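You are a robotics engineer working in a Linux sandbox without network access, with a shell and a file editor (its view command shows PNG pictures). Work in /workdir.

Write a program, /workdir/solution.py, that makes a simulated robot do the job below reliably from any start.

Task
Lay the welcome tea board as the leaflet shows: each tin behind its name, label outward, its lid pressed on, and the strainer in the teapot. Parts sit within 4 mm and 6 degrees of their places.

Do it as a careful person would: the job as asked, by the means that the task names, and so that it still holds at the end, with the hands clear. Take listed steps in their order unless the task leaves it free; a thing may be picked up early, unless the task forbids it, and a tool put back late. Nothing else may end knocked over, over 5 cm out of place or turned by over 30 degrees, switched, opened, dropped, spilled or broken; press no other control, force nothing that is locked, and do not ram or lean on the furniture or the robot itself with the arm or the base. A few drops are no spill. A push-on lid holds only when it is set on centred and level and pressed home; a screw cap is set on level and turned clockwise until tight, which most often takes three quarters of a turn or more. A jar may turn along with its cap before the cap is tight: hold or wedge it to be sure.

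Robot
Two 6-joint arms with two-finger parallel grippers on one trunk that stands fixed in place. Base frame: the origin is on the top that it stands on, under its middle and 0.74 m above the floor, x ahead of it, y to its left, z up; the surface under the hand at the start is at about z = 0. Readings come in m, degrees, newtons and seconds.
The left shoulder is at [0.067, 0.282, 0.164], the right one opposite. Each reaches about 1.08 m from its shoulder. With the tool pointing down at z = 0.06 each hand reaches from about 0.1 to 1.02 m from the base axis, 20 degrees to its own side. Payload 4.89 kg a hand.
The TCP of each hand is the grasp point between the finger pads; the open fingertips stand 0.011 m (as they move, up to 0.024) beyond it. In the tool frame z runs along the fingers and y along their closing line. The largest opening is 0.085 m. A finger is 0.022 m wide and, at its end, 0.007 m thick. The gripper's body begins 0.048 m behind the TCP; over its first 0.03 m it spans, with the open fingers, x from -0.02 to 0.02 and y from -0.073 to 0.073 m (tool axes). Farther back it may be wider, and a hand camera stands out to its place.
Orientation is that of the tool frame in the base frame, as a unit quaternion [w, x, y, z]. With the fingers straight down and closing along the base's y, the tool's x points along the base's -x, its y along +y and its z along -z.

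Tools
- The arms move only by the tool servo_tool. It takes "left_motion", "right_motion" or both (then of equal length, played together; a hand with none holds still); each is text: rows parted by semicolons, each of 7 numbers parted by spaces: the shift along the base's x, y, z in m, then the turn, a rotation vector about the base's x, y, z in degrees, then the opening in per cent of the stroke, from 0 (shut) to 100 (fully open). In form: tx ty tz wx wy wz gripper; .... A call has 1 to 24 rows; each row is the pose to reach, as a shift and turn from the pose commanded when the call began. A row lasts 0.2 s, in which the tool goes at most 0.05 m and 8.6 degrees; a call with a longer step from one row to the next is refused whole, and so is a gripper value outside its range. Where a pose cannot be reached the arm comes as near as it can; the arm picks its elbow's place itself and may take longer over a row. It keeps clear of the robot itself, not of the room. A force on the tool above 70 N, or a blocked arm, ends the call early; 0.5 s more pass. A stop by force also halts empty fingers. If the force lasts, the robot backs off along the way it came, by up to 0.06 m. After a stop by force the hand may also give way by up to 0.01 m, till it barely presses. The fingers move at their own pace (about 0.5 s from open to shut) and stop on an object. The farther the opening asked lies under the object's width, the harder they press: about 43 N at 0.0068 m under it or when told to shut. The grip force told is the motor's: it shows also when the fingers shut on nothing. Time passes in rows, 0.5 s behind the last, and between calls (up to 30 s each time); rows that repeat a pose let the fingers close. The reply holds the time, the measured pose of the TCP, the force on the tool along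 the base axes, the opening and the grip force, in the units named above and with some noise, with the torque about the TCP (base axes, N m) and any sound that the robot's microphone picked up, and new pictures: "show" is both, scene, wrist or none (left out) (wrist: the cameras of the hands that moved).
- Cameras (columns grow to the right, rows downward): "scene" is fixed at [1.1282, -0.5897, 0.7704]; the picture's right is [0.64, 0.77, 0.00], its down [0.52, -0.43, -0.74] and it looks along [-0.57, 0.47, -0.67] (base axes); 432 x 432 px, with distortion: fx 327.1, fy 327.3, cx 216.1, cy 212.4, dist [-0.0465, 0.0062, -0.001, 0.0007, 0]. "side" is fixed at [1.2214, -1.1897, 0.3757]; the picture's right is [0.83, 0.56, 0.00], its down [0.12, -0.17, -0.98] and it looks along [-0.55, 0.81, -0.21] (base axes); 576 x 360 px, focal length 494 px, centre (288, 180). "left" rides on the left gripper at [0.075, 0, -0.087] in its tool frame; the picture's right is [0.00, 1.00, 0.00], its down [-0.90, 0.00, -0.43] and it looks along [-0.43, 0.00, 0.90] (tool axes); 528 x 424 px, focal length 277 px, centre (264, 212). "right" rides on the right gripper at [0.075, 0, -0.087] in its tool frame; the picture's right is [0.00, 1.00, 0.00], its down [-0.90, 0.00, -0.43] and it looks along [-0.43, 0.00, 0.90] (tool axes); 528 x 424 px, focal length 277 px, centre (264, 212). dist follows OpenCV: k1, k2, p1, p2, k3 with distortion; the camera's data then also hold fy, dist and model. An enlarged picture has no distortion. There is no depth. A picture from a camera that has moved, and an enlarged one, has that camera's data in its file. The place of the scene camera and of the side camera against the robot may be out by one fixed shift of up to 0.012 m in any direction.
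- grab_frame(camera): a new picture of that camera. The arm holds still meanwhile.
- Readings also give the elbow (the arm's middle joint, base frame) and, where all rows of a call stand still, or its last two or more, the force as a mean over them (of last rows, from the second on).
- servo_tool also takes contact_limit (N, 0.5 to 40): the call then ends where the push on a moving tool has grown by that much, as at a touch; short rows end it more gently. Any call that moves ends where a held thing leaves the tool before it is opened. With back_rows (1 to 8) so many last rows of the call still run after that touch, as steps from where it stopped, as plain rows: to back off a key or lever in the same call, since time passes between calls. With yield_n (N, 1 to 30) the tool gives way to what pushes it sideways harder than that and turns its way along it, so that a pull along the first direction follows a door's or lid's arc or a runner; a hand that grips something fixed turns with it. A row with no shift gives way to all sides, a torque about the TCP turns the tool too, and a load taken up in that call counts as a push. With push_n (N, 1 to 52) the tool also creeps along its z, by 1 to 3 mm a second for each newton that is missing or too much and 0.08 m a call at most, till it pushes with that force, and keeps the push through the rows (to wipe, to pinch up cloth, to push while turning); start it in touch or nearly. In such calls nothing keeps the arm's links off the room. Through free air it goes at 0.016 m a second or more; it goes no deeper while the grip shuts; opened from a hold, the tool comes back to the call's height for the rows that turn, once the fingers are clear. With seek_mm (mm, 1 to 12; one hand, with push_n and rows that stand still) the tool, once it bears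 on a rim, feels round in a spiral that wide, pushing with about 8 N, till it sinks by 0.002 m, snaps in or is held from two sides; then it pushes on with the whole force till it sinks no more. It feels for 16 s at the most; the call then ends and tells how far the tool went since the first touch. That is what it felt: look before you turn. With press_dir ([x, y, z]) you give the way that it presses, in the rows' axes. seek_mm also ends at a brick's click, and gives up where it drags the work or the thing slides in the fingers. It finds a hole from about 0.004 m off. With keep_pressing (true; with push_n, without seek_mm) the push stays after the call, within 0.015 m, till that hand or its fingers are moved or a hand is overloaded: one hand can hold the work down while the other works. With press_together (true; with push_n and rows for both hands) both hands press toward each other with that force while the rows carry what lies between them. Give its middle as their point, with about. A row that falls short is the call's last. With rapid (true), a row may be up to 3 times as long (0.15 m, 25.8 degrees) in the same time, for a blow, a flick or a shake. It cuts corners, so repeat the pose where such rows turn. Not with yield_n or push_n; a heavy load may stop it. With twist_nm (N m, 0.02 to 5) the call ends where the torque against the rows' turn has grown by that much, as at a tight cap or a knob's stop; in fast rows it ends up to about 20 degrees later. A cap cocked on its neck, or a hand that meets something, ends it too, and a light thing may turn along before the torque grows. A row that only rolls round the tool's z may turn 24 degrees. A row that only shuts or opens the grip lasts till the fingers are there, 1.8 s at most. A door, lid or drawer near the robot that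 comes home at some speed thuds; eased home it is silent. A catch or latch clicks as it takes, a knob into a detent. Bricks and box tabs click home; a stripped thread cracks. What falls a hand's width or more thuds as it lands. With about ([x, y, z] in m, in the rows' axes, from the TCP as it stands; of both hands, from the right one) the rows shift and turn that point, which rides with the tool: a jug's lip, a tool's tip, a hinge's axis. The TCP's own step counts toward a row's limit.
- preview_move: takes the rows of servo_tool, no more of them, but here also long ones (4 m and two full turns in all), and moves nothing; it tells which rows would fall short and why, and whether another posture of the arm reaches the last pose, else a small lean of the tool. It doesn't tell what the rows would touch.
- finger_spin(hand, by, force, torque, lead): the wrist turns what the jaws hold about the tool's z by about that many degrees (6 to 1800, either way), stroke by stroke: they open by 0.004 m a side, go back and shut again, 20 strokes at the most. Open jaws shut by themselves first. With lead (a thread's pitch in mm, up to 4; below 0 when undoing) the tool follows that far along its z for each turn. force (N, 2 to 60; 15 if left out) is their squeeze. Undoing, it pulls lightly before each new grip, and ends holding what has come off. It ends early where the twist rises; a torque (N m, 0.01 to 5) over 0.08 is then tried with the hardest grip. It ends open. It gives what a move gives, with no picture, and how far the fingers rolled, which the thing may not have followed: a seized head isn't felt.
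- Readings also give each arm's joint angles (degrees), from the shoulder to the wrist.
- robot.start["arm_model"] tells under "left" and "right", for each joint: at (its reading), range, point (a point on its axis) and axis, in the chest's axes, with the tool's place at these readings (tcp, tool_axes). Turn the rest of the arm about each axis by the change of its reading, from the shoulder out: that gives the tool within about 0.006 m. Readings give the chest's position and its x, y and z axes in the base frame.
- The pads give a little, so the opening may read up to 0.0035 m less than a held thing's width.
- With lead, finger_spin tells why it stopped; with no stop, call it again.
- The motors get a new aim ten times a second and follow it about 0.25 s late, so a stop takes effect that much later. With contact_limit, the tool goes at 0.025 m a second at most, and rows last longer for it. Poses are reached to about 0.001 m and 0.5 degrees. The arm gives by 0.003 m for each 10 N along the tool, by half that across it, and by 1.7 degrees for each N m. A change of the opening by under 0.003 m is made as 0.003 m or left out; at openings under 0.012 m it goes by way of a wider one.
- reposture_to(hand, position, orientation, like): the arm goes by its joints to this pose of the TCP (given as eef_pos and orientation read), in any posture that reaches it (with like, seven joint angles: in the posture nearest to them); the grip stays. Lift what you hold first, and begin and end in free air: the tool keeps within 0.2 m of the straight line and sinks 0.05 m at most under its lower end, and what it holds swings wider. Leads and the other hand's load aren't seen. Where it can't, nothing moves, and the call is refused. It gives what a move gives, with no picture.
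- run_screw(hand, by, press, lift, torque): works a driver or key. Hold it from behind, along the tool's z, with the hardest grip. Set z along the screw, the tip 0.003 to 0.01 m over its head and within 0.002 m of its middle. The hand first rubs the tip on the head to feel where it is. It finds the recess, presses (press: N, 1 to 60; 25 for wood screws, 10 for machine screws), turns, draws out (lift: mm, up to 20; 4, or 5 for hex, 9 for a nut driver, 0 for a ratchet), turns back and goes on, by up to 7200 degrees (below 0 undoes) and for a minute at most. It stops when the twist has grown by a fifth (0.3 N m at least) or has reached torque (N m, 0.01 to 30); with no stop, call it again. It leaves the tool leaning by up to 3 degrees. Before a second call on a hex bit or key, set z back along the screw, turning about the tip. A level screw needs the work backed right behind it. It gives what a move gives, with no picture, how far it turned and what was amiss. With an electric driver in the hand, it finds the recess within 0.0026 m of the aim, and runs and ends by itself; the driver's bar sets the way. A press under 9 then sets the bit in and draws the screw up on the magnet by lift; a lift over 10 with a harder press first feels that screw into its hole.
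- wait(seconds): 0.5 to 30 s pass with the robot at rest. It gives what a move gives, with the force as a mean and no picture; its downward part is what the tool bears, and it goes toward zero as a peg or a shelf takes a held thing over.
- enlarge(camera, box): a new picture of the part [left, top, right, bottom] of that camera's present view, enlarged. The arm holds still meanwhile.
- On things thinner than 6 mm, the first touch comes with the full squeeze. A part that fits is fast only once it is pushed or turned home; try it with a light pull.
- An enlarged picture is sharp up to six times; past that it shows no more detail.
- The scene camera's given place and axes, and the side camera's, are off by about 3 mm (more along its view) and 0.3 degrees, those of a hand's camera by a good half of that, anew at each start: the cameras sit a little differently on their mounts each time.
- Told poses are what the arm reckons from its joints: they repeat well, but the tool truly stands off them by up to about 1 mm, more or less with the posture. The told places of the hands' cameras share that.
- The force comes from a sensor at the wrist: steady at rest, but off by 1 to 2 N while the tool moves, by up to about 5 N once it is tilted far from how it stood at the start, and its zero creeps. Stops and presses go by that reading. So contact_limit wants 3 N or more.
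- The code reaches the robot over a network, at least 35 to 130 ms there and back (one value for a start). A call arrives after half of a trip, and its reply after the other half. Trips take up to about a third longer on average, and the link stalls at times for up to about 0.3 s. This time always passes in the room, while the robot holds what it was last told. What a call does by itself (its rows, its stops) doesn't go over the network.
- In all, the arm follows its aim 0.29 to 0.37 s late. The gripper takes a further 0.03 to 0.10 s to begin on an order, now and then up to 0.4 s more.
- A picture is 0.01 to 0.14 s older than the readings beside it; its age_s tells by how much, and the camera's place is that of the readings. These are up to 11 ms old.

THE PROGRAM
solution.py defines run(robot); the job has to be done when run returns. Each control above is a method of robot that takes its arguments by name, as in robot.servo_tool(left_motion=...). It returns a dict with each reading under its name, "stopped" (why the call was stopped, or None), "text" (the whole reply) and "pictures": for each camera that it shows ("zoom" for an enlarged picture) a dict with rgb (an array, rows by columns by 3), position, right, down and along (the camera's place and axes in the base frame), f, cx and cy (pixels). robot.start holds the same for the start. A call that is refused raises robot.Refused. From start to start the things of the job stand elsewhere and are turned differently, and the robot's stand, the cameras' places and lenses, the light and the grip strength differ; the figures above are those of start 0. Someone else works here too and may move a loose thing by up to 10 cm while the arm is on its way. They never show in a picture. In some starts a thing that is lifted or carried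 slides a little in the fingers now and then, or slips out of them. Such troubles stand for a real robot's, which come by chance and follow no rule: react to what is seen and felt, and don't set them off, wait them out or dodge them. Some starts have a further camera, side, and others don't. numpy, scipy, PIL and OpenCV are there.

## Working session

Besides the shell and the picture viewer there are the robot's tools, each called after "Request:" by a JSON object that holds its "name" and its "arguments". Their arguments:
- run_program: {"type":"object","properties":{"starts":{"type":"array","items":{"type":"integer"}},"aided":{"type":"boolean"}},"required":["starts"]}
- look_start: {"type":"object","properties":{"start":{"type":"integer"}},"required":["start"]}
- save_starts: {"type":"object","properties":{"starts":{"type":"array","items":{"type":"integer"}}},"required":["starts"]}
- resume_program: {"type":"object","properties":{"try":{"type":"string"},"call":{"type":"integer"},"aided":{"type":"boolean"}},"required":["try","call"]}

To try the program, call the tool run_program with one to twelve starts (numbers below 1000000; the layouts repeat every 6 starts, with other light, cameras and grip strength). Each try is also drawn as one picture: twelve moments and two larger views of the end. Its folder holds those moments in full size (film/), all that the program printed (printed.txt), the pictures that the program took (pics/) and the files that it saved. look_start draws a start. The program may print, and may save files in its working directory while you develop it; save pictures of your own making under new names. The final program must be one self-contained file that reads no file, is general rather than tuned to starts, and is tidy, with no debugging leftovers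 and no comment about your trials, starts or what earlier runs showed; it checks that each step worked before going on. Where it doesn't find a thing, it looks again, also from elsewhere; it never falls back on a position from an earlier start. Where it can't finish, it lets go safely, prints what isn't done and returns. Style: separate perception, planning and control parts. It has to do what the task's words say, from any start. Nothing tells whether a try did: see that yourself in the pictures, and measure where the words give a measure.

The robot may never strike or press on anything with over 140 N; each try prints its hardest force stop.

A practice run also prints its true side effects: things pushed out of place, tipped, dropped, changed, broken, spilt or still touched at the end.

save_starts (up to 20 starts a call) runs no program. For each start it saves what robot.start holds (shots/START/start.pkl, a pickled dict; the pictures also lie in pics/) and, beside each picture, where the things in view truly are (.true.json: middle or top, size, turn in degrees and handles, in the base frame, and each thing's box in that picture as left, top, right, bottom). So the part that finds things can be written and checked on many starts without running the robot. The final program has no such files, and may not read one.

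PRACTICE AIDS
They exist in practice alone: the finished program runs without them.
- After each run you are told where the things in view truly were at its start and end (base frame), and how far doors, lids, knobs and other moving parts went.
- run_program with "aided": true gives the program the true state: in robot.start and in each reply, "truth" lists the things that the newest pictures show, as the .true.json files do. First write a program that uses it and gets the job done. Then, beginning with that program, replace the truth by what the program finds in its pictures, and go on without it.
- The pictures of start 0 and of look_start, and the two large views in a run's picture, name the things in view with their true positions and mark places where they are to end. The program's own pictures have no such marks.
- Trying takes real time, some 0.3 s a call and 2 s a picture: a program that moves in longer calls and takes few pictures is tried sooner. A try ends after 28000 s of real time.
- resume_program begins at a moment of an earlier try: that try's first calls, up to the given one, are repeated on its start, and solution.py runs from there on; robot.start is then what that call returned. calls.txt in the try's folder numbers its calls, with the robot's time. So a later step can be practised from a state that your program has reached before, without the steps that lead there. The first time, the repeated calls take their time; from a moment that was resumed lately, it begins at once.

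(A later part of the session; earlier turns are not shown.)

View /workdir/my/z.png

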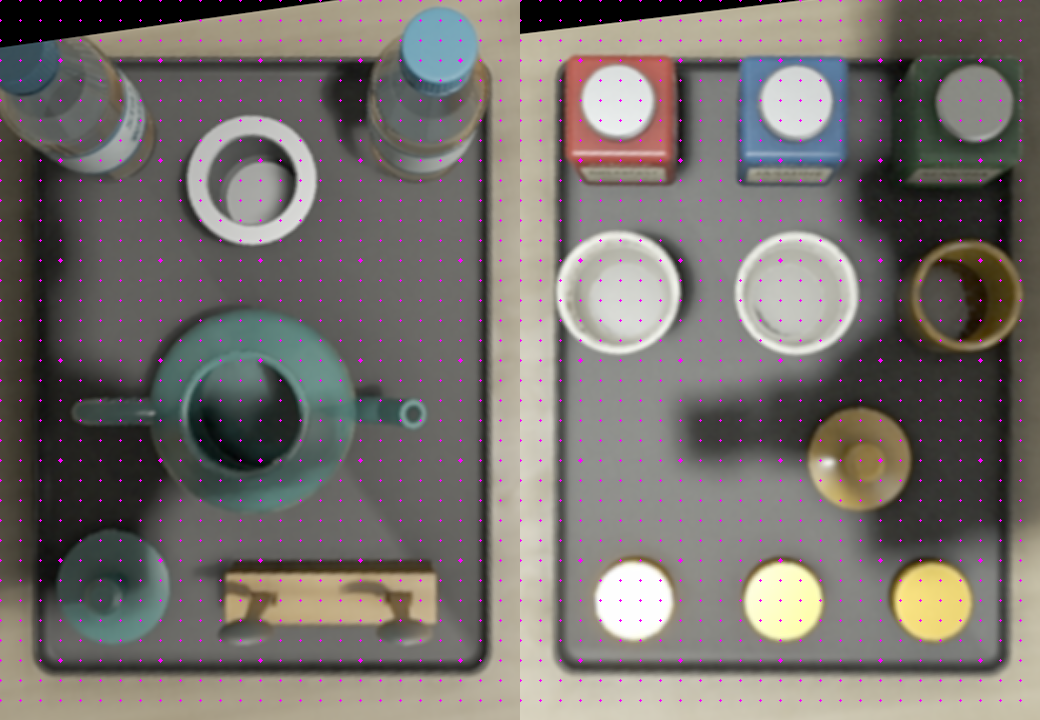

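View /workdir/my/za.png

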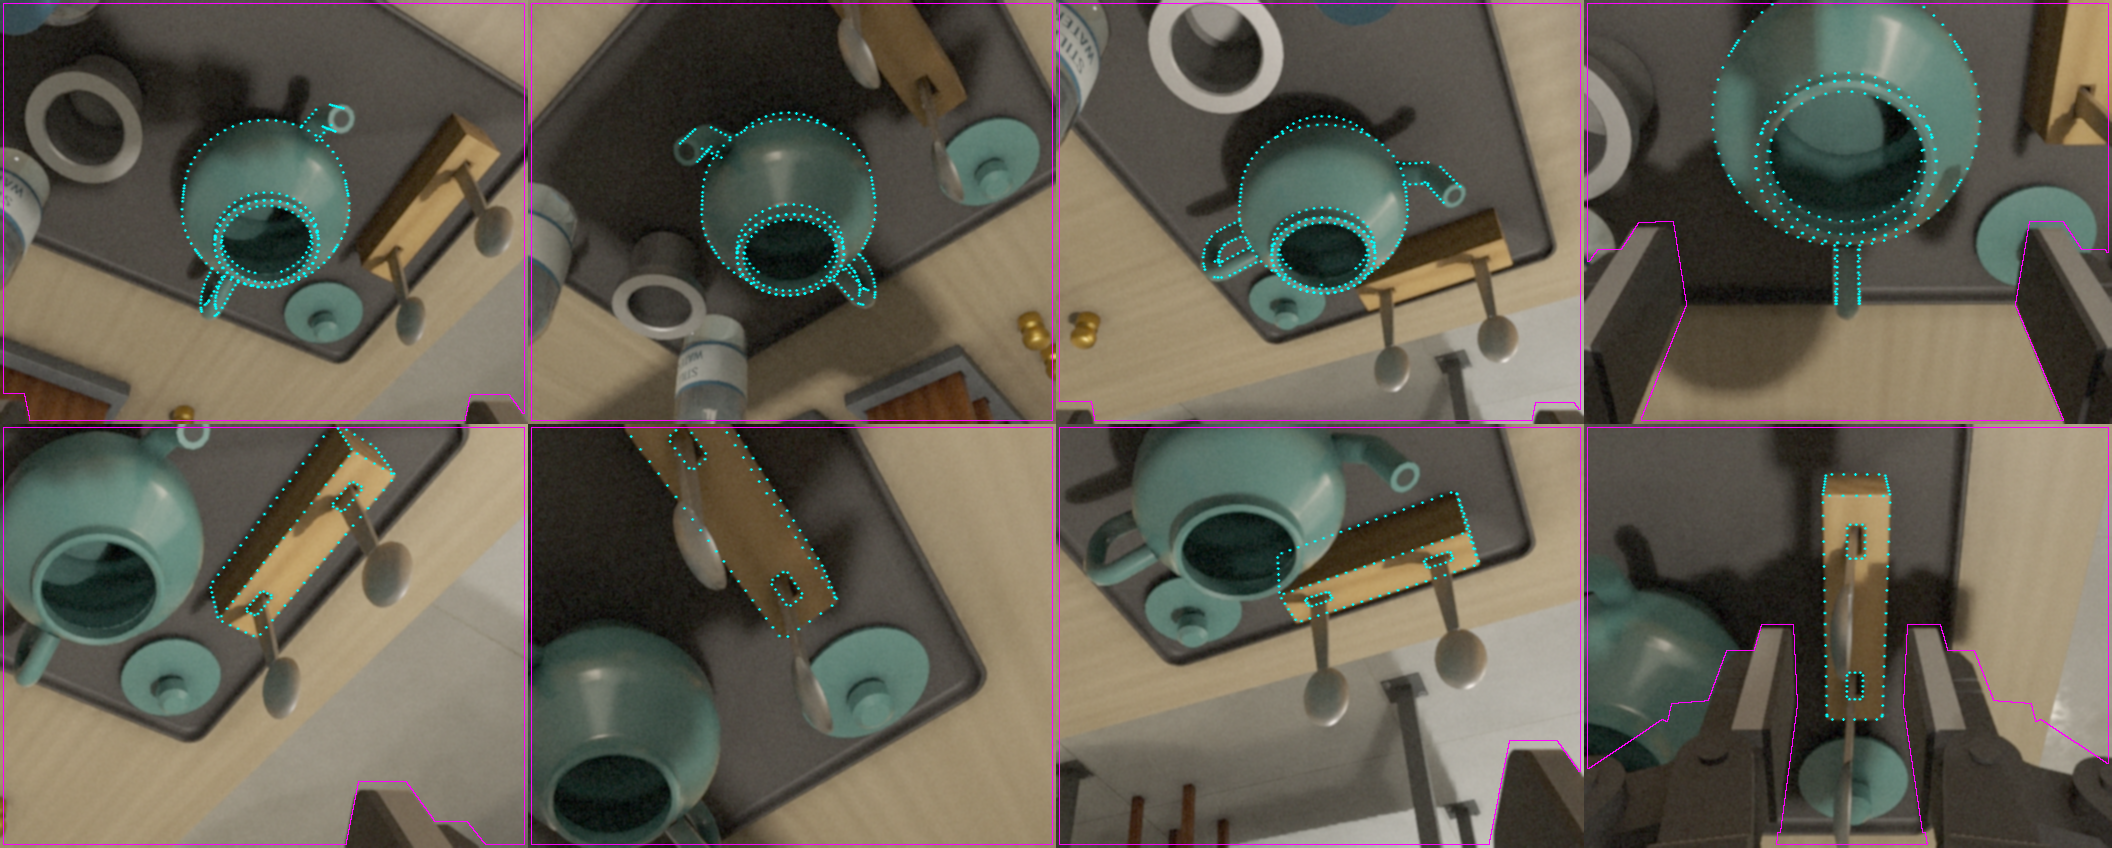

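```bash
cd /workdir/my; ls -la . src; cat build.sh; cat src/a_geometry.py src/b_catalogue.py
```

```text
.:
total 24616
drwxr-xr-x 3 agent agent    4096 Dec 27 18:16 .
drwxr-xr-x 7 agent agent    4096 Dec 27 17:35 ..
-rw-r--r-- 1 agent agent    1002 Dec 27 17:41 board3.pkl
-rwxr-xr-x 1 agent agent     235 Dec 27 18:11 build.sh
-rw-r--r-- 1 agent agent    2861 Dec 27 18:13 dbg.py
-rw-r--r-- 1 agent agent     712 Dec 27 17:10 e1.py
-rw-r--r-- 1 agent agent     718 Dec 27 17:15 e2.py
-rw-r--r-- 1 agent agent     966 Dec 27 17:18 e3.py
-rw-r--r-- 1 agent agent    1325 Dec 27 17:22 e4.py
-rw-r--r-- 1 agent agent    1772 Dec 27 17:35 e5.py
-rw-r--r-- 1 agent agent     663 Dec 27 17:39 e6.py
-rw-r--r-- 1 agent agent    2213 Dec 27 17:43 e7.py
-rw-r--r-- 1 agent agent    2312 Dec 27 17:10 explib.py
-rw-r--r-- 1 agent agent    1321 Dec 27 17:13 geo.py
-rw-r--r-- 1 agent agent    2304 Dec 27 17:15 kin.py
-rw-r--r-- 1 agent agent    2065 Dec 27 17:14 leaf.py
-rw-r--r-- 1 agent agent    2260 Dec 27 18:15 lib.py
-rw-r--r-- 1 agent agent    2224 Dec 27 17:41 m_board.py
-rw-r--r-- 1 agent agent    4454 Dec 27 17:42 m_parts.py
-rw-r--r-- 1 agent agent    4553 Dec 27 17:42 meas.py
-rw-r--r-- 1 agent agent    1965 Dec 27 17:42 parts_ml.pkl
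-rw-r--r-- 1 agent agent    1923 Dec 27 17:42 parts_mr.pkl
-rw-r--r-- 1 agent agent 1838962 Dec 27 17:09 sc.png
-rw-r--r-- 1 agent agent     340 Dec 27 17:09 sheet.py
-rw-r--r-- 1 agent agent     394 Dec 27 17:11 show.py
-rw-r--r-- 1 agent agent 1973278 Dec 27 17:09 si.png
-rw-r--r-- 1 agent agent    1736 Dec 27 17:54 side7.py
drwxr-xr-x 2 agent agent    4096 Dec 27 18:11 src
-rw-r--r-- 1 agent agent    1364 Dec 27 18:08 t1.py
-rw-r--r-- 1 agent agent     770 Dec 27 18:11 t2.py
-rw-r--r-- 1 agent agent    1700 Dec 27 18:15 t3.py
-rw-r--r-- 1 agent agent    3144 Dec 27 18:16 t4.py
-rw-r--r-- 1 agent agent    2418 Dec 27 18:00 t_plan.py
-rw-r--r-- 1 agent agent  740346 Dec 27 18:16 z.png
-rw-r--r-- 1 agent agent 3077954 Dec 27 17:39 z1.png
-rw-r--r-- 1 agent agent 3913301 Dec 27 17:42 z_ml.png
-rw-r--r-- 1 agent agent 4198848 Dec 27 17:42 z_mr.png
-rw-r--r-- 1 agent agent 2264488 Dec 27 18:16 za.png
-rw-r--r-- 1 agent agent 2924581 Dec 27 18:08 zb.png
-rw-r--r-- 1 agent agent 4123548 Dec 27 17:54 zc.png

src:
total 72
drwxr-xr-x 2 agent agent  4096 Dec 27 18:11 .
drwxr-xr-x 3 agent agent  4096 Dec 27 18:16 ..
-rw-r--r-- 1 agent agent  5549 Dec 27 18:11 a_geometry.py
-rw-r--r-- 1 agent agent 15867 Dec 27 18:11 b_catalogue.py
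-rw-r--r-- 1 agent agent 15278 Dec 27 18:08 c_perception.py
-rw-r--r-- 1 agent agent  8801 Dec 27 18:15 d_planning.py
-rw-r--r-- 1 agent agent  5269 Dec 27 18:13 e_control.py
-rw-r--r-- 1 agent agent  3568 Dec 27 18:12 f_job.py
#!/bin/bash
cd /workdir; if [ "$1" = final ]; then cat my/src/[a-f]_*.py > solution.py; else cat my/src/[a-f]_*.py my/dbg.py > solution.py; fi
python3 -c "import ast;ast.parse(open('/workdir/solution.py').read())" && wc -l solution.py
"""Lay the welcome tea board with two arms, guided by the cameras on the hands.

Lengths are in millimetres and angles in degrees, in the robot's base frame unless said
otherwise. The file has these parts: geometry, catalogue, perception, planning, control, job.
"""
import functools
import itertools
import math
from dataclasses import dataclass

import cv2
import numpy as np
from scipy.ndimage import maximum_filter
from scipy.spatial.transform import Rotation


# ======================================================================================
# Geometry
# ======================================================================================

def turn(x=0.0, y=0.0, z=0.0):
    """The matrix of a rotation vector."""
    return Rotation.from_rotvec([x, y, z], degrees=True).as_matrix()


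def turn_vector(matrix):
    return Rotation.from_matrix(matrix).as_rotvec(degrees=True)


def unit(vectors):
    return vectors / (np.linalg.norm(vectors, axis=-1, keepdims=True) + 1e-12)


def wrap(angle, period=360.0):
    return (angle + period / 2) % period - period / 2


class Pose:
    """A position p and an orientation R. Calling it maps points out of its frame."""

    def __init__(self, p=(0, 0, 0), R=None):
        self.p = np.array(p, float)
        self.R = np.eye(3) if R is None else R

    @classmethod
    def upright(cls, x, y, z, yaw=0.0):
        return cls((x, y, z), turn(z=yaw))

    def __call__(self, points):
        return np.asarray(points, float) @ self.R.T + self.p

    def __matmul__(self, other):
        return Pose(self(other.p), self.R @ other.R)

    def inverse(self):
        return Pose(-self.p @ self.R, self.R.T)

    def local(self, points):
        return (np.asarray(points, float) - self.p) @ self.R

    def shifted(self, offset):
        return Pose(self.p + offset, self.R)

    def raised(self, height):
        return self.shifted((0, 0, height))

    def at_height(self, z):
        return self.raised(z - self.p[2])

    def nudged(self, frame, delta):
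        """This pose after a shift (delta[:3]) and a turn (delta[3:]) given in another frame."""
        return frame @ Pose(delta[:3], turn(*delta[3:])) @ frame.inverse() @ self

    def offset_to(self, other):
        """The distance and the angle between two poses."""
        return np.linalg.norm(other.p - self.p), np.linalg.norm(turn_vector(other.R @ self.R.T))

    @property
    def yaw(self):
        return math.degrees(math.atan2(-self.R[0, 1], self.R[1, 1]))

    @property
    def tilt(self):
        return math.degrees(math.acos(np.clip(self.R[2, 2], -1, 1)))


@dataclass
class Block:
    """A box whose edges along z are rounded; with full rounding it is a cylinder."""
    pose: Pose
    half: np.ndarray
    corner: float = 0.0

    def distance(self, points):
        q = np.abs(self.pose.local(points)) - self.half
        x, y, z = q[..., 0] + self.corner, q[..., 1] + self.corner, q[..., 2]
        side = np.hypot(np.maximum(x, 0), np.maximum(y, 0)) + np.minimum(np.maximum(x, y), 0)
        side -= self.corner
        return np.hypot(np.maximum(side, 0), np.maximum(z, 0)) + np.minimum(np.maximum(side, z), 0)

    def carried_by(self, pose):
        return Block(pose @ self.pose, self.half, self.corner)

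    def skin(self, spacing):
        """Points spread over the surface."""
        ticks = [np.linspace(-h, h, math.ceil(2 * h / spacing) + 1) for h in self.half]
        points = np.stack(np.meshgrid(*ticks), -1).reshape(-1, 3)
        points = points[np.isclose(np.abs(points), self.half).any(1)]
        core = np.clip(points[:, :2], self.corner - self.half[:2], self.half[:2] - self.corner)
        rim = points[:, :2] - core
        points[:, :2] = core + unit(rim) * np.abs(rim).max(1, keepdims=True)
        return self.pose(points)


def box(xs, ys, zs, corner=0.0):
    limits = np.array([xs, ys, zs], float)
    return Block(Pose(limits.mean(1)), np.ptp(limits, axis=1) / 2, corner)


def cylinder(radius, bottom, top):
    return box((-radius, radius), (-radius, radius), (bottom, top), radius)


def distance_to(blocks, points):
    """The distance from each point to the nearest block; negative inside one."""
    nearest = np.full(np.shape(points)[:-1], np.inf)
    for block in blocks:
        nearest = np.minimum(nearest, block.distance(points))
    return nearest


def circle(radius, z, count=40, x=0.0, y=0.0):
    """Points on a level circle, and the tangents there."""
    angles = (np.arange(count) + 0.5) * 2 * np.pi / count
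    cos, sin = np.cos(angles), np.sin(angles)
    return np.c_[x + radius * cos, y + radius * sin, np.full(count, z)], np.c_[-sin, cos, 0 * cos]


def line(a, b, count):
    """Points on a straight line, and the tangents there."""
    a, b = np.array(a, float), np.array(b, float)
    along = (np.arange(count)[:, None] + 0.5) / count
    return a + (b - a) * along, np.tile(unit(b - a), (count, 1))


def rectangle(x, y, z, half_x, half_y, spacing, corner=0.0):
    """Points on the straight sides of a level rectangle, and the tangents there."""
    dx, dy = half_x - corner, half_y - corner
    sides = []
    for s in (-1, 1):
        sides.append(line((x + s * half_x, y - dy, z), (x + s * half_x, y + dy, z),
                          math.ceil(2 * dy / spacing)))
        sides.append(line((x - dx, y + s * half_y, z), (x + dx, y + s * half_y, z),
                          math.ceil(2 * dx / spacing)))
    return joined(sides)


def joined(curves):
    return tuple(np.vstack([np.zeros((0, 3))] + [curve[i] for curve in curves]) for i in (0, 1))


# ======================================================================================
# Catalogue: the robot's measures, the shapes of the things and the leaflet's steps
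# ======================================================================================

SIDES = {'left': 1, 'right': -1}
FULL_GAP = 85.0
POINTING_DOWN = np.diag([-1.0, 1.0, -1.0])
CAMERA_IN_TOOL = Pose((75, 0, -87), turn(y=-25.55) @ turn(z=90))
CAMERA_FOCAL, CAMERA_SIZE = 277.1, np.array([528, 424])


def attitude(yaw, pitch=0.0):
    """Fingers down and closing level; pitch leans the hand away from its camera."""
    return turn(z=yaw) @ turn(y=pitch) @ POINTING_DOWN


def fingertip(gap):
    """How far the fingertips stand beyond the TCP; the fingers swing on 57 mm links."""
    return 11 + 53 * (math.sqrt(1 - ((gap / 2 - 5.1) / 57) ** 2) - 0.755)


def finger_blocks(gap):
    """The pad, its backing and the two links of each finger, in the tool frame."""
    def link(start, end, half_width, half_thickness):
        dy, dz = np.subtract(end, start)
        middle = Pose((0, *np.add(start, end) / 2), turn(x=math.degrees(math.atan2(-dy, dz))))
        return Block(middle, np.array([half_width, half_thickness, math.hypot(dy, dz) / 2 + 4]))

    tip, inner = fingertip(gap), gap / 2
    blocks = []
    for s in (-1, 1):
        blocks += [box((-11, 11), (s * inner, s * (inner + 7)), (tip - 38, tip)),
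                   box((-8, 8), (s * inner, s * (inner + 14)), (tip - 46, tip - 6)),
                   link((s * (inner + 12), tip - 46), (s * (46 + gap / 5), -62), 14, 10),
                   link((s * (inner + 8), tip - 44), (s * 13, -77), 20, 6)]
    return blocks


HAND_BODY = [box((-20, 20), (-73, 73), (-78, -48)), cylinder(44, -150, -78),
             box((40, 100), (-25, 25), (-120, -78))]


class Shape:
    """A rigid thing: a turned profile of (radius, height), straight edges, rounded rods.

    sharp lists the profile's corners that show as rings from any side. bulk is the room that
    the thing takes up, and patch holds points on surfaces that have its paint.
    """

    def __init__(self, bulk, profile=(), sharp=(), edges=(), rods=(), solid=(), patch=None,
                 paint=None):
        self.bulk, self.patch, self.paint = bulk, patch, paint
        self.profile, self.sharp = np.array(profile, float).reshape(-1, 2), sharp
        self.edges, self.rods, self.solid = joined(edges), rods, solid
        self.height = max(block.pose.p[2] + block.half[2] for block in bulk)
        self.section = np.zeros((640, 240), np.uint8)
        if len(profile):
            closed = np.vstack([self.profile, (-1, profile[-1][1]), (-1, profile[0][1])])
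            cv2.fillPoly(self.section, [np.round(closed * 4 + (0, 8)).astype(np.int32)], 1)
            self.section = cv2.erode(self.section, np.ones((3, 3)))

    def contains(self, points):
        rows = np.clip(points[..., 2] * 4 + 8.5, 0, 639).astype(int)
        columns = np.clip(np.hypot(points[..., 0], points[..., 1]) * 4 + 0.5, 0, 239).astype(int)
        return (self.section[rows, columns] > 0) | (distance_to(self.solid, points) < -0.2)

    def in_sight(self, points, eye):
        depths = np.r_[0.8, 1.5, 2.5, 4:20:2, 20:130:6]
        rays = points[:, None] + unit(eye - points)[:, None] * depths[:, None]
        return ~self.contains(rays).any(1)

    def outline(self, eye):
        """The edge points that an eye sees, and their tangents, in the thing's own frame."""
        curves = [self.edges] + self._rings(eye) + self._flanks(eye)
        for a, b, radius in self.rods:
            points, tangents = line(a, b, math.ceil(math.dist(a, b) / 4))
            across = unit(np.cross(tangents, eye - points)) * radius
            curves += [(points + across, tangents), (points - across, tangents)]
        points, tangents = joined(curves)
        seen = self.in_sight(points, eye)
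        return points[seen], tangents[seen]

    def _rings(self, eye):
        rings = []
        for i, (radius, z) in enumerate(self.profile):
            points, tangents = circle(radius, z, 16 + round(radius))
            if i in self.sharp:
                rings.append((points, tangents))
            elif 0 < i < len(self.profile) - 1:
                sight = eye - points
                outward = (sight[:, :2] * points[:, :2]).sum(1) / radius
                below, above = (dz * outward - dr * sight[:, 2]
                                for dr, dz in np.diff(self.profile[i - 1:i + 2], axis=0))
                rings.append((points[below * above < 0], tangents[below * above < 0]))
        return rings

    def _flanks(self, eye):
        flanks = []
        for (r0, z0), (r1, z1) in zip(self.profile, self.profile[1:]):
            if z1 - z0 < 3:
                continue
            slope = (r1 - r0) / (z1 - z0)
            cos = (r0 + slope * (eye[2] - z0)) / (math.hypot(eye[0], eye[1]) + 1e-9)
            if abs(cos) >= 1:
                continue
            for s in (-1, 1):
                angle = math.atan2(eye[1], eye[0]) + s * math.acos(cos)
                x, y = math.cos(angle), math.sin(angle)
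                flanks.append(line((r0 * x, r0 * y, z0), (r1 * x, r1 * y, z1),
                                   math.ceil((z1 - z0) / 4)))
        return flanks


def chain(points, radius):
    return [(a, b, radius) for a, b in zip(points, points[1:])]


def box_edges(half_x, half_y, bottom, top, spacing, x=0.0, y=0.0):
    uprights = [line((x + i * half_x, y + j * half_y, bottom), (x + i * half_x, y + j * half_y, top),
                     math.ceil((top - bottom) / spacing)) for i in (-1, 1) for j in (-1, 1)]
    return uprights + [rectangle(x, y, z, half_x, half_y, spacing) for z in (bottom, top)]


def tin_shape(paint):
    half, shoulder, rounding = 24.0, 59.0, 3.5
    core = half - rounding
    corners = [(core, core), (core, -core), (-core, -core), (-core, core), (core, core)]
    rods = chain([(x, y, shoulder - rounding) for x, y in corners], rounding)
    rods += [((x, y, 2), (x, y, shoulder - rounding), rounding) for x, y in corners[:4]]
    inset = 0.4 * rounding
    return Shape(
        bulk=[box((-half, half), (-half, half), (0, shoulder), rounding), cylinder(17, shoulder, 69)],
        profile=[(16.5, shoulder), (16.5, 67.5), (15, 69)], sharp=(1, 2), rods=rods,
        edges=[rectangle(0, 0, 0, half, half, 5, rounding)],
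        solid=[box((-half, half), (-half, half), (0, shoulder - rounding), rounding),
               box((inset - half, half - inset), (inset - half, half - inset), (0, shoulder), rounding)],
        patch=rectangle(0, 0, shoulder, 20, 20, 8)[0], paint=paint)


def knob_lid_shape(radius, plug, paint):
    return Shape(
        bulk=[cylinder(radius, 0, 10), cylinder(9, 10, 31)],
        profile=[(plug - 2, 0), (plug, 2), (plug, 7), (radius, 7), (radius, 9), (4.8, 13.3),
                 (4.8, 17.5), (8.8, 18.5), (8.8, 28.3), (6, 31)], sharp=(4, 8, 9),
        patch=circle(radius - 6, 10, 20)[0], paint=paint)


BOTTLE = Shape(
    bulk=[cylinder(25, 0, 105), cylinder(17, 105, 140)],
    profile=[(22, 0), (25, 3), (25.2, 29), (25.2, 33), (25.2, 66), (25.2, 70), (24.8, 88),
             (21, 100), (10, 120), (13.7, 122), (13.7, 139), (13.2, 140)], sharp=(2, 3, 4, 5, 11),
    patch=circle(8, 140, 12)[0], paint='blue')
TINS = {paint: tin_shape(paint) for paint in ('green', 'red', 'blue')}
TIN_LID = Shape(
    bulk=[cylinder(20, 0, 14)], profile=[(20, 0), (20, 12.4), (18.5, 14)], sharp=(0, 1, 2),
    patch=circle(11, 14, 16)[0], paint='gold')
TEAPOT = Shape(
    bulk=[cylinder(46.5, 0, 62), cylinder(38, 62, 70), cylinder(28, 70, 82),
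          box((-5, 5), (-81, -40), (24, 66)), box((-6, 6), (40, 77), (32, 75))],
    profile=[(32, 0), (33.7, 2), (33.7, 14), (43, 26), (46.3, 36), (46.3, 48), (41, 60), (27, 74),
             (27, 82), (25.4, 82), (23.7, 80.3), (23.7, 74), (42, 48), (30, 4)], sharp=(7, 8, 9, 10),
    rods=chain([(0, -44, 58), (0, -65, 61), (0, -73, 57), (0, -76, 48), (0, -76, 38), (0, -72, 31),
                (0, -64, 29.5), (0, -46, 29.5)], 4.6)
    + chain([(0, 47, 39), (0, 62, 48), (0, 70.5, 72.5)], 5.4),
    patch=circle(36, 65, 24)[0], paint='teal')
STRAINER = Shape(
    bulk=[cylinder(23, 0, 41), cylinder(29, 41, 51)],
    profile=[(18.5, 0), (22.8, 4.5), (22.8, 41), (29, 41), (29, 51), (21, 51), (20, 50), (20, 4)],
    sharp=(3, 4, 5, 6), patch=circle(25, 51, 20)[0], paint='pale')
JAR = Shape(
    bulk=[cylinder(25, 0, 46)],
    profile=[(23.5, 0), (25, 1.5), (25, 46), (22, 45.6), (22, 4)], sharp=(2, 3),
    patch=circle(23.5, 46, 20)[0], paint='gold')
CUP = Shape(
    bulk=[cylinder(27.5, 0, 52)],
    profile=[(19.5, 0), (21, 1.5), (21, 12.5), (27.5, 25), (27.5, 51.7), (24.6, 51.7), (24.6, 26),
             (18, 14), (18, 4)], sharp=(4, 5), patch=circle(26, 52, 20)[0], paint='pale')
JAR_LID = knob_lid_shape(25, 21, 'gold')
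TEAPOT_LID = knob_lid_shape(28, 19, 'teal')
SPOON = Shape(
    bulk=[box((-2, 2), (-5, 5), (0, 74)), box((-4, 4), (-12, 12), (74, 112))],
    edges=[line((i * 1.2, j * 4.4, 3), (i * 1.2, j * 4.4, 60), 16) for i in (-1, 1) for j in (-1, 1)]
    + [line((-1, j * 2.8, 0), (1, j * 2.8, 0), 8) for j in (-1, 1)],
    solid=[box((-1.2, 1.2), (-4.4, 4.4), (3, 74)), box((-1.2, 1.2), (-2.8, 2.8), (0, 3))])
SPOON_HOLDER = Shape(
    bulk=[box((-12, 12), (-50, 50), (0, 32))], solid=[box((-12, 12), (-50, 50), (0, 32))],
    edges=box_edges(12, 50, 0, 32, 5) + [rectangle(0, y, 32, 3.6, 6.7, 3) for y in (-32, 32)],
    patch=rectangle(0, 0, 32, 8, 20, 6)[0], paint='wood')
HOLDER_SLOTS = [Pose((0, y, 2)) for y in (-32, 32)]

# The board's frame: x toward the guest, y along the board, the origin under its middle.
BOARD_TOP, RECESS_FLOOR, CHAMFER = 22.0, 10.0, 1.5
BOTTLE_PLACES = [(-80, -75), (-80, -155)]
TIN_PLACES = [(-80, 20), (-80, 90), (-80, 160)]
TEAPOT_PLACE, JAR_PLACE = (60, -110), (78, 160)
CUP_PLACES = [(78, 25), (78, 92)]
SPOON_PLACES = [(12, 55), (12, 125)]
NAME_PLATE_X, REST_TOP, SLOT_FLOOR = -42, 54.0, 24.0


class BoardShape(Shape):
    """The board with its recesses, name plates and spoon rest."""

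    def __init__(self):
        rounds = [(*place, 25.8) for place in BOTTLE_PLACES + [JAR_PLACE]]
        rounds += [(*place, 21.9) for place in CUP_PLACES] + [(*TEAPOT_PLACE, 34.6)]
        levels = [(BOARD_TOP, CHAMFER), (BOARD_TOP - CHAMFER, 0), (RECESS_FLOOR, 0)]
        edges = [rectangle(0, 0, BOARD_TOP, 125, 200, 10, 5)]
        self.hollows = []
        for z, wider in levels:
            edges += [circle(r + wider, z, 24, x, y) for x, y, r in rounds]
            edges += [rectangle(x, y, z, 24.7 + wider, 24.7 + wider, 9, 4) for x, y in TIN_PLACES]
        for x, y, r, corner in ([(x, y, r, r) for x, y, r in rounds]
                                + [(x, y, 24.7, 0) for x, y in TIN_PLACES]):
            self.hollows.append(box((x - r, x + r), (y - r, y + r), (0, 50), corner))
        edges += [rectangle(NAME_PLATE_X, y, BOARD_TOP + 0.2, 6.9, 25.9, 7, 1) for _, y in TIN_PLACES]
        edges += [rectangle(12, 90, REST_TOP, 12, 50, 6, 1)]
        edges += [rectangle(x, y, REST_TOP, 3.6, 6.7, 4, 1) for x, y in SPOON_PLACES]
        rest = box((0, 24), (40, 140), (BOARD_TOP, REST_TOP))
        super().__init__(bulk=[box((-125, 125), (-200, 200), (0, BOARD_TOP)), rest], edges=edges,
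                         solid=[rest], patch=rectangle(0, 0, BOARD_TOP, 117, 192, 30)[0], paint='wood')

    def contains(self, points):
        inside = super().contains(points)
        low = points[..., 2] < BOARD_TOP - 0.2
        flare = np.clip(points[low][:, 2] - BOARD_TOP + CHAMFER, 0, None)
        inside[low] = distance_to(self.hollows, points[low]) > flare + 0.1
        return inside


BOARD = BoardShape()

# The leaflet stands loose behind the board and leans back; its origin is mid-way along its foot.
CARD = Pose((0, 0, 2), turn(y=-30))
CARD_HALF_WIDTH, CARD_HEIGHT = 212.5, 302.0
CARD_CORNERS = CARD([(0, -CARD_HALF_WIDTH, 0), (0, CARD_HALF_WIDTH, 0),
                     (0, CARD_HALF_WIDTH, CARD_HEIGHT), (0, -CARD_HALF_WIDTH, CARD_HEIGHT)])
LEAFLET = Shape(
    bulk=[box((-3, 0), (-CARD_HALF_WIDTH, CARD_HALF_WIDTH), (0, CARD_HEIGHT)).carried_by(CARD),
          box((-155, 0), (-CARD_HALF_WIDTH, CARD_HALF_WIDTH), (0, 6))],
    edges=[line(CARD_CORNERS[i - 1], CARD_CORNERS[i], 30) for i in range(4)])

TABLE_TOP, TRAY_FLOOR, TRAY_RIM = 0.0, 6.0, 20.0
WALLS = [box((-500, 1500), (544, 900), (-100, 1500)), box((-500, 1500), (-1000, -675), (-100, 1500))]


@dataclass(frozen=True, eq=False)
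class Kind:
    """A sort of part and how to hold it.

    width is the gap of the pads on it, tips the fingertips' height above its base and slack the
    room on each side of the open fingers. holds lists the hand's yaws against the part; a round
    part has none and may be held and laid at any yaw.
    """
    name: str
    shape: Shape
    width: float
    tips: float
    slack: float
    holds: tuple = ()

    @property
    def opening(self):
        return self.width + 2 * self.slack


TIN_NAMES = {'green': 'sencha tin', 'red': 'breakfast tin', 'blue': 'jasmine tin'}
KINDS = {kind.name: kind for kind in [
    Kind('bottle', BOTTLE, 27.4, 118, 10, holds=tuple(range(0, 360, 15))),
    *(Kind(TIN_NAMES[paint], shape, 48, 30, 6, holds=(0, 90, 180, 270)) for paint, shape in TINS.items()),
    Kind('tin lid', TIN_LID, 40, 4, 5),
    Kind('teapot', TEAPOT, 54, 74.5, 7, holds=(90, 270)),
    Kind('strainer', STRAINER, 58, 38, 7),
    Kind('sugar jar', JAR, 50, 26, 6),
    Kind('cup', CUP, 55, 35, 6),
    Kind('jar lid', JAR_LID, 17.6, 15.5, 8),
    Kind('teapot lid', TEAPOT_LID, 17.6, 15.5, 8),
    Kind('spoon', SPOON, 4.5, 62, 9, holds=(90, 270))]}


@dataclass(eq=False)
class Thing:
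    """Something on the table. seat is its pose on the thing that carries it, None if unknown."""
    shape: Shape
    seat: Pose = None
    carrier: 'Thing' = None

    @property
    def pose(self):
        return self.carrier.pose @ self.seat if self.carrier else self.seat

    def seen_at(self, pose):
        self.seat = self.carrier.pose.inverse() @ pose if self.carrier else pose

    def put(self, pose, carrier=None):
        self.carrier = carrier
        self.seen_at(pose)

    def blocks(self):
        return [] if self.seat is None else [block.carried_by(self.pose) for block in self.shape.bulk]


@dataclass(eq=False)
class Part(Thing):
    """A part to be laid at place on support. It sinks in by entry, under press newtons if any."""
    kind: Kind = None
    support: Thing = None
    place: Pose = None
    entry: float = 0.0
    press: float = 0.0
    laid: bool = False

    @property
    def goal(self):
        return self.support.pose @ self.place


def leaflet_steps(board, plate_paints):
    """The parts in the leaflet's order; plate_paints tells which name stands before each tin."""
    def part(name, support, place, entry, press=0.0):
        return Part(KINDS[name].shape, kind=KINDS[name], support=support, place=Pose(place),
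                    entry=entry, press=press)

    def in_recess(name, place):
        return part(name, board, (*place, RECESS_FLOOR), BOARD_TOP - RECESS_FLOOR)

    bottles = [in_recess('bottle', place) for place in BOTTLE_PLACES]
    tins = [in_recess(TIN_NAMES[paint], place) for paint, place in zip(plate_paints, TIN_PLACES)]
    tin_lids = [part('tin lid', tin, (0, 0, 58), 11, press=35) for tin in tins]
    teapot = in_recess('teapot', TEAPOT_PLACE)
    strainer = part('strainer', teapot, (0, 0, 41), 41)
    jar = in_recess('sugar jar', JAR_PLACE)
    cups = [in_recess('cup', place) for place in CUP_PLACES]
    lids = [part('jar lid', jar, (0, 0, 39), 7), part('teapot lid', strainer, (0, 0, 44), 7)]
    spoons = [part('spoon', board, (*place, SLOT_FLOOR), REST_TOP - SLOT_FLOOR)
              for place in SPOON_PLACES]
    return bottles + tins + tin_lids + [teapot, strainer, jar] + cups + lids + spoons
```

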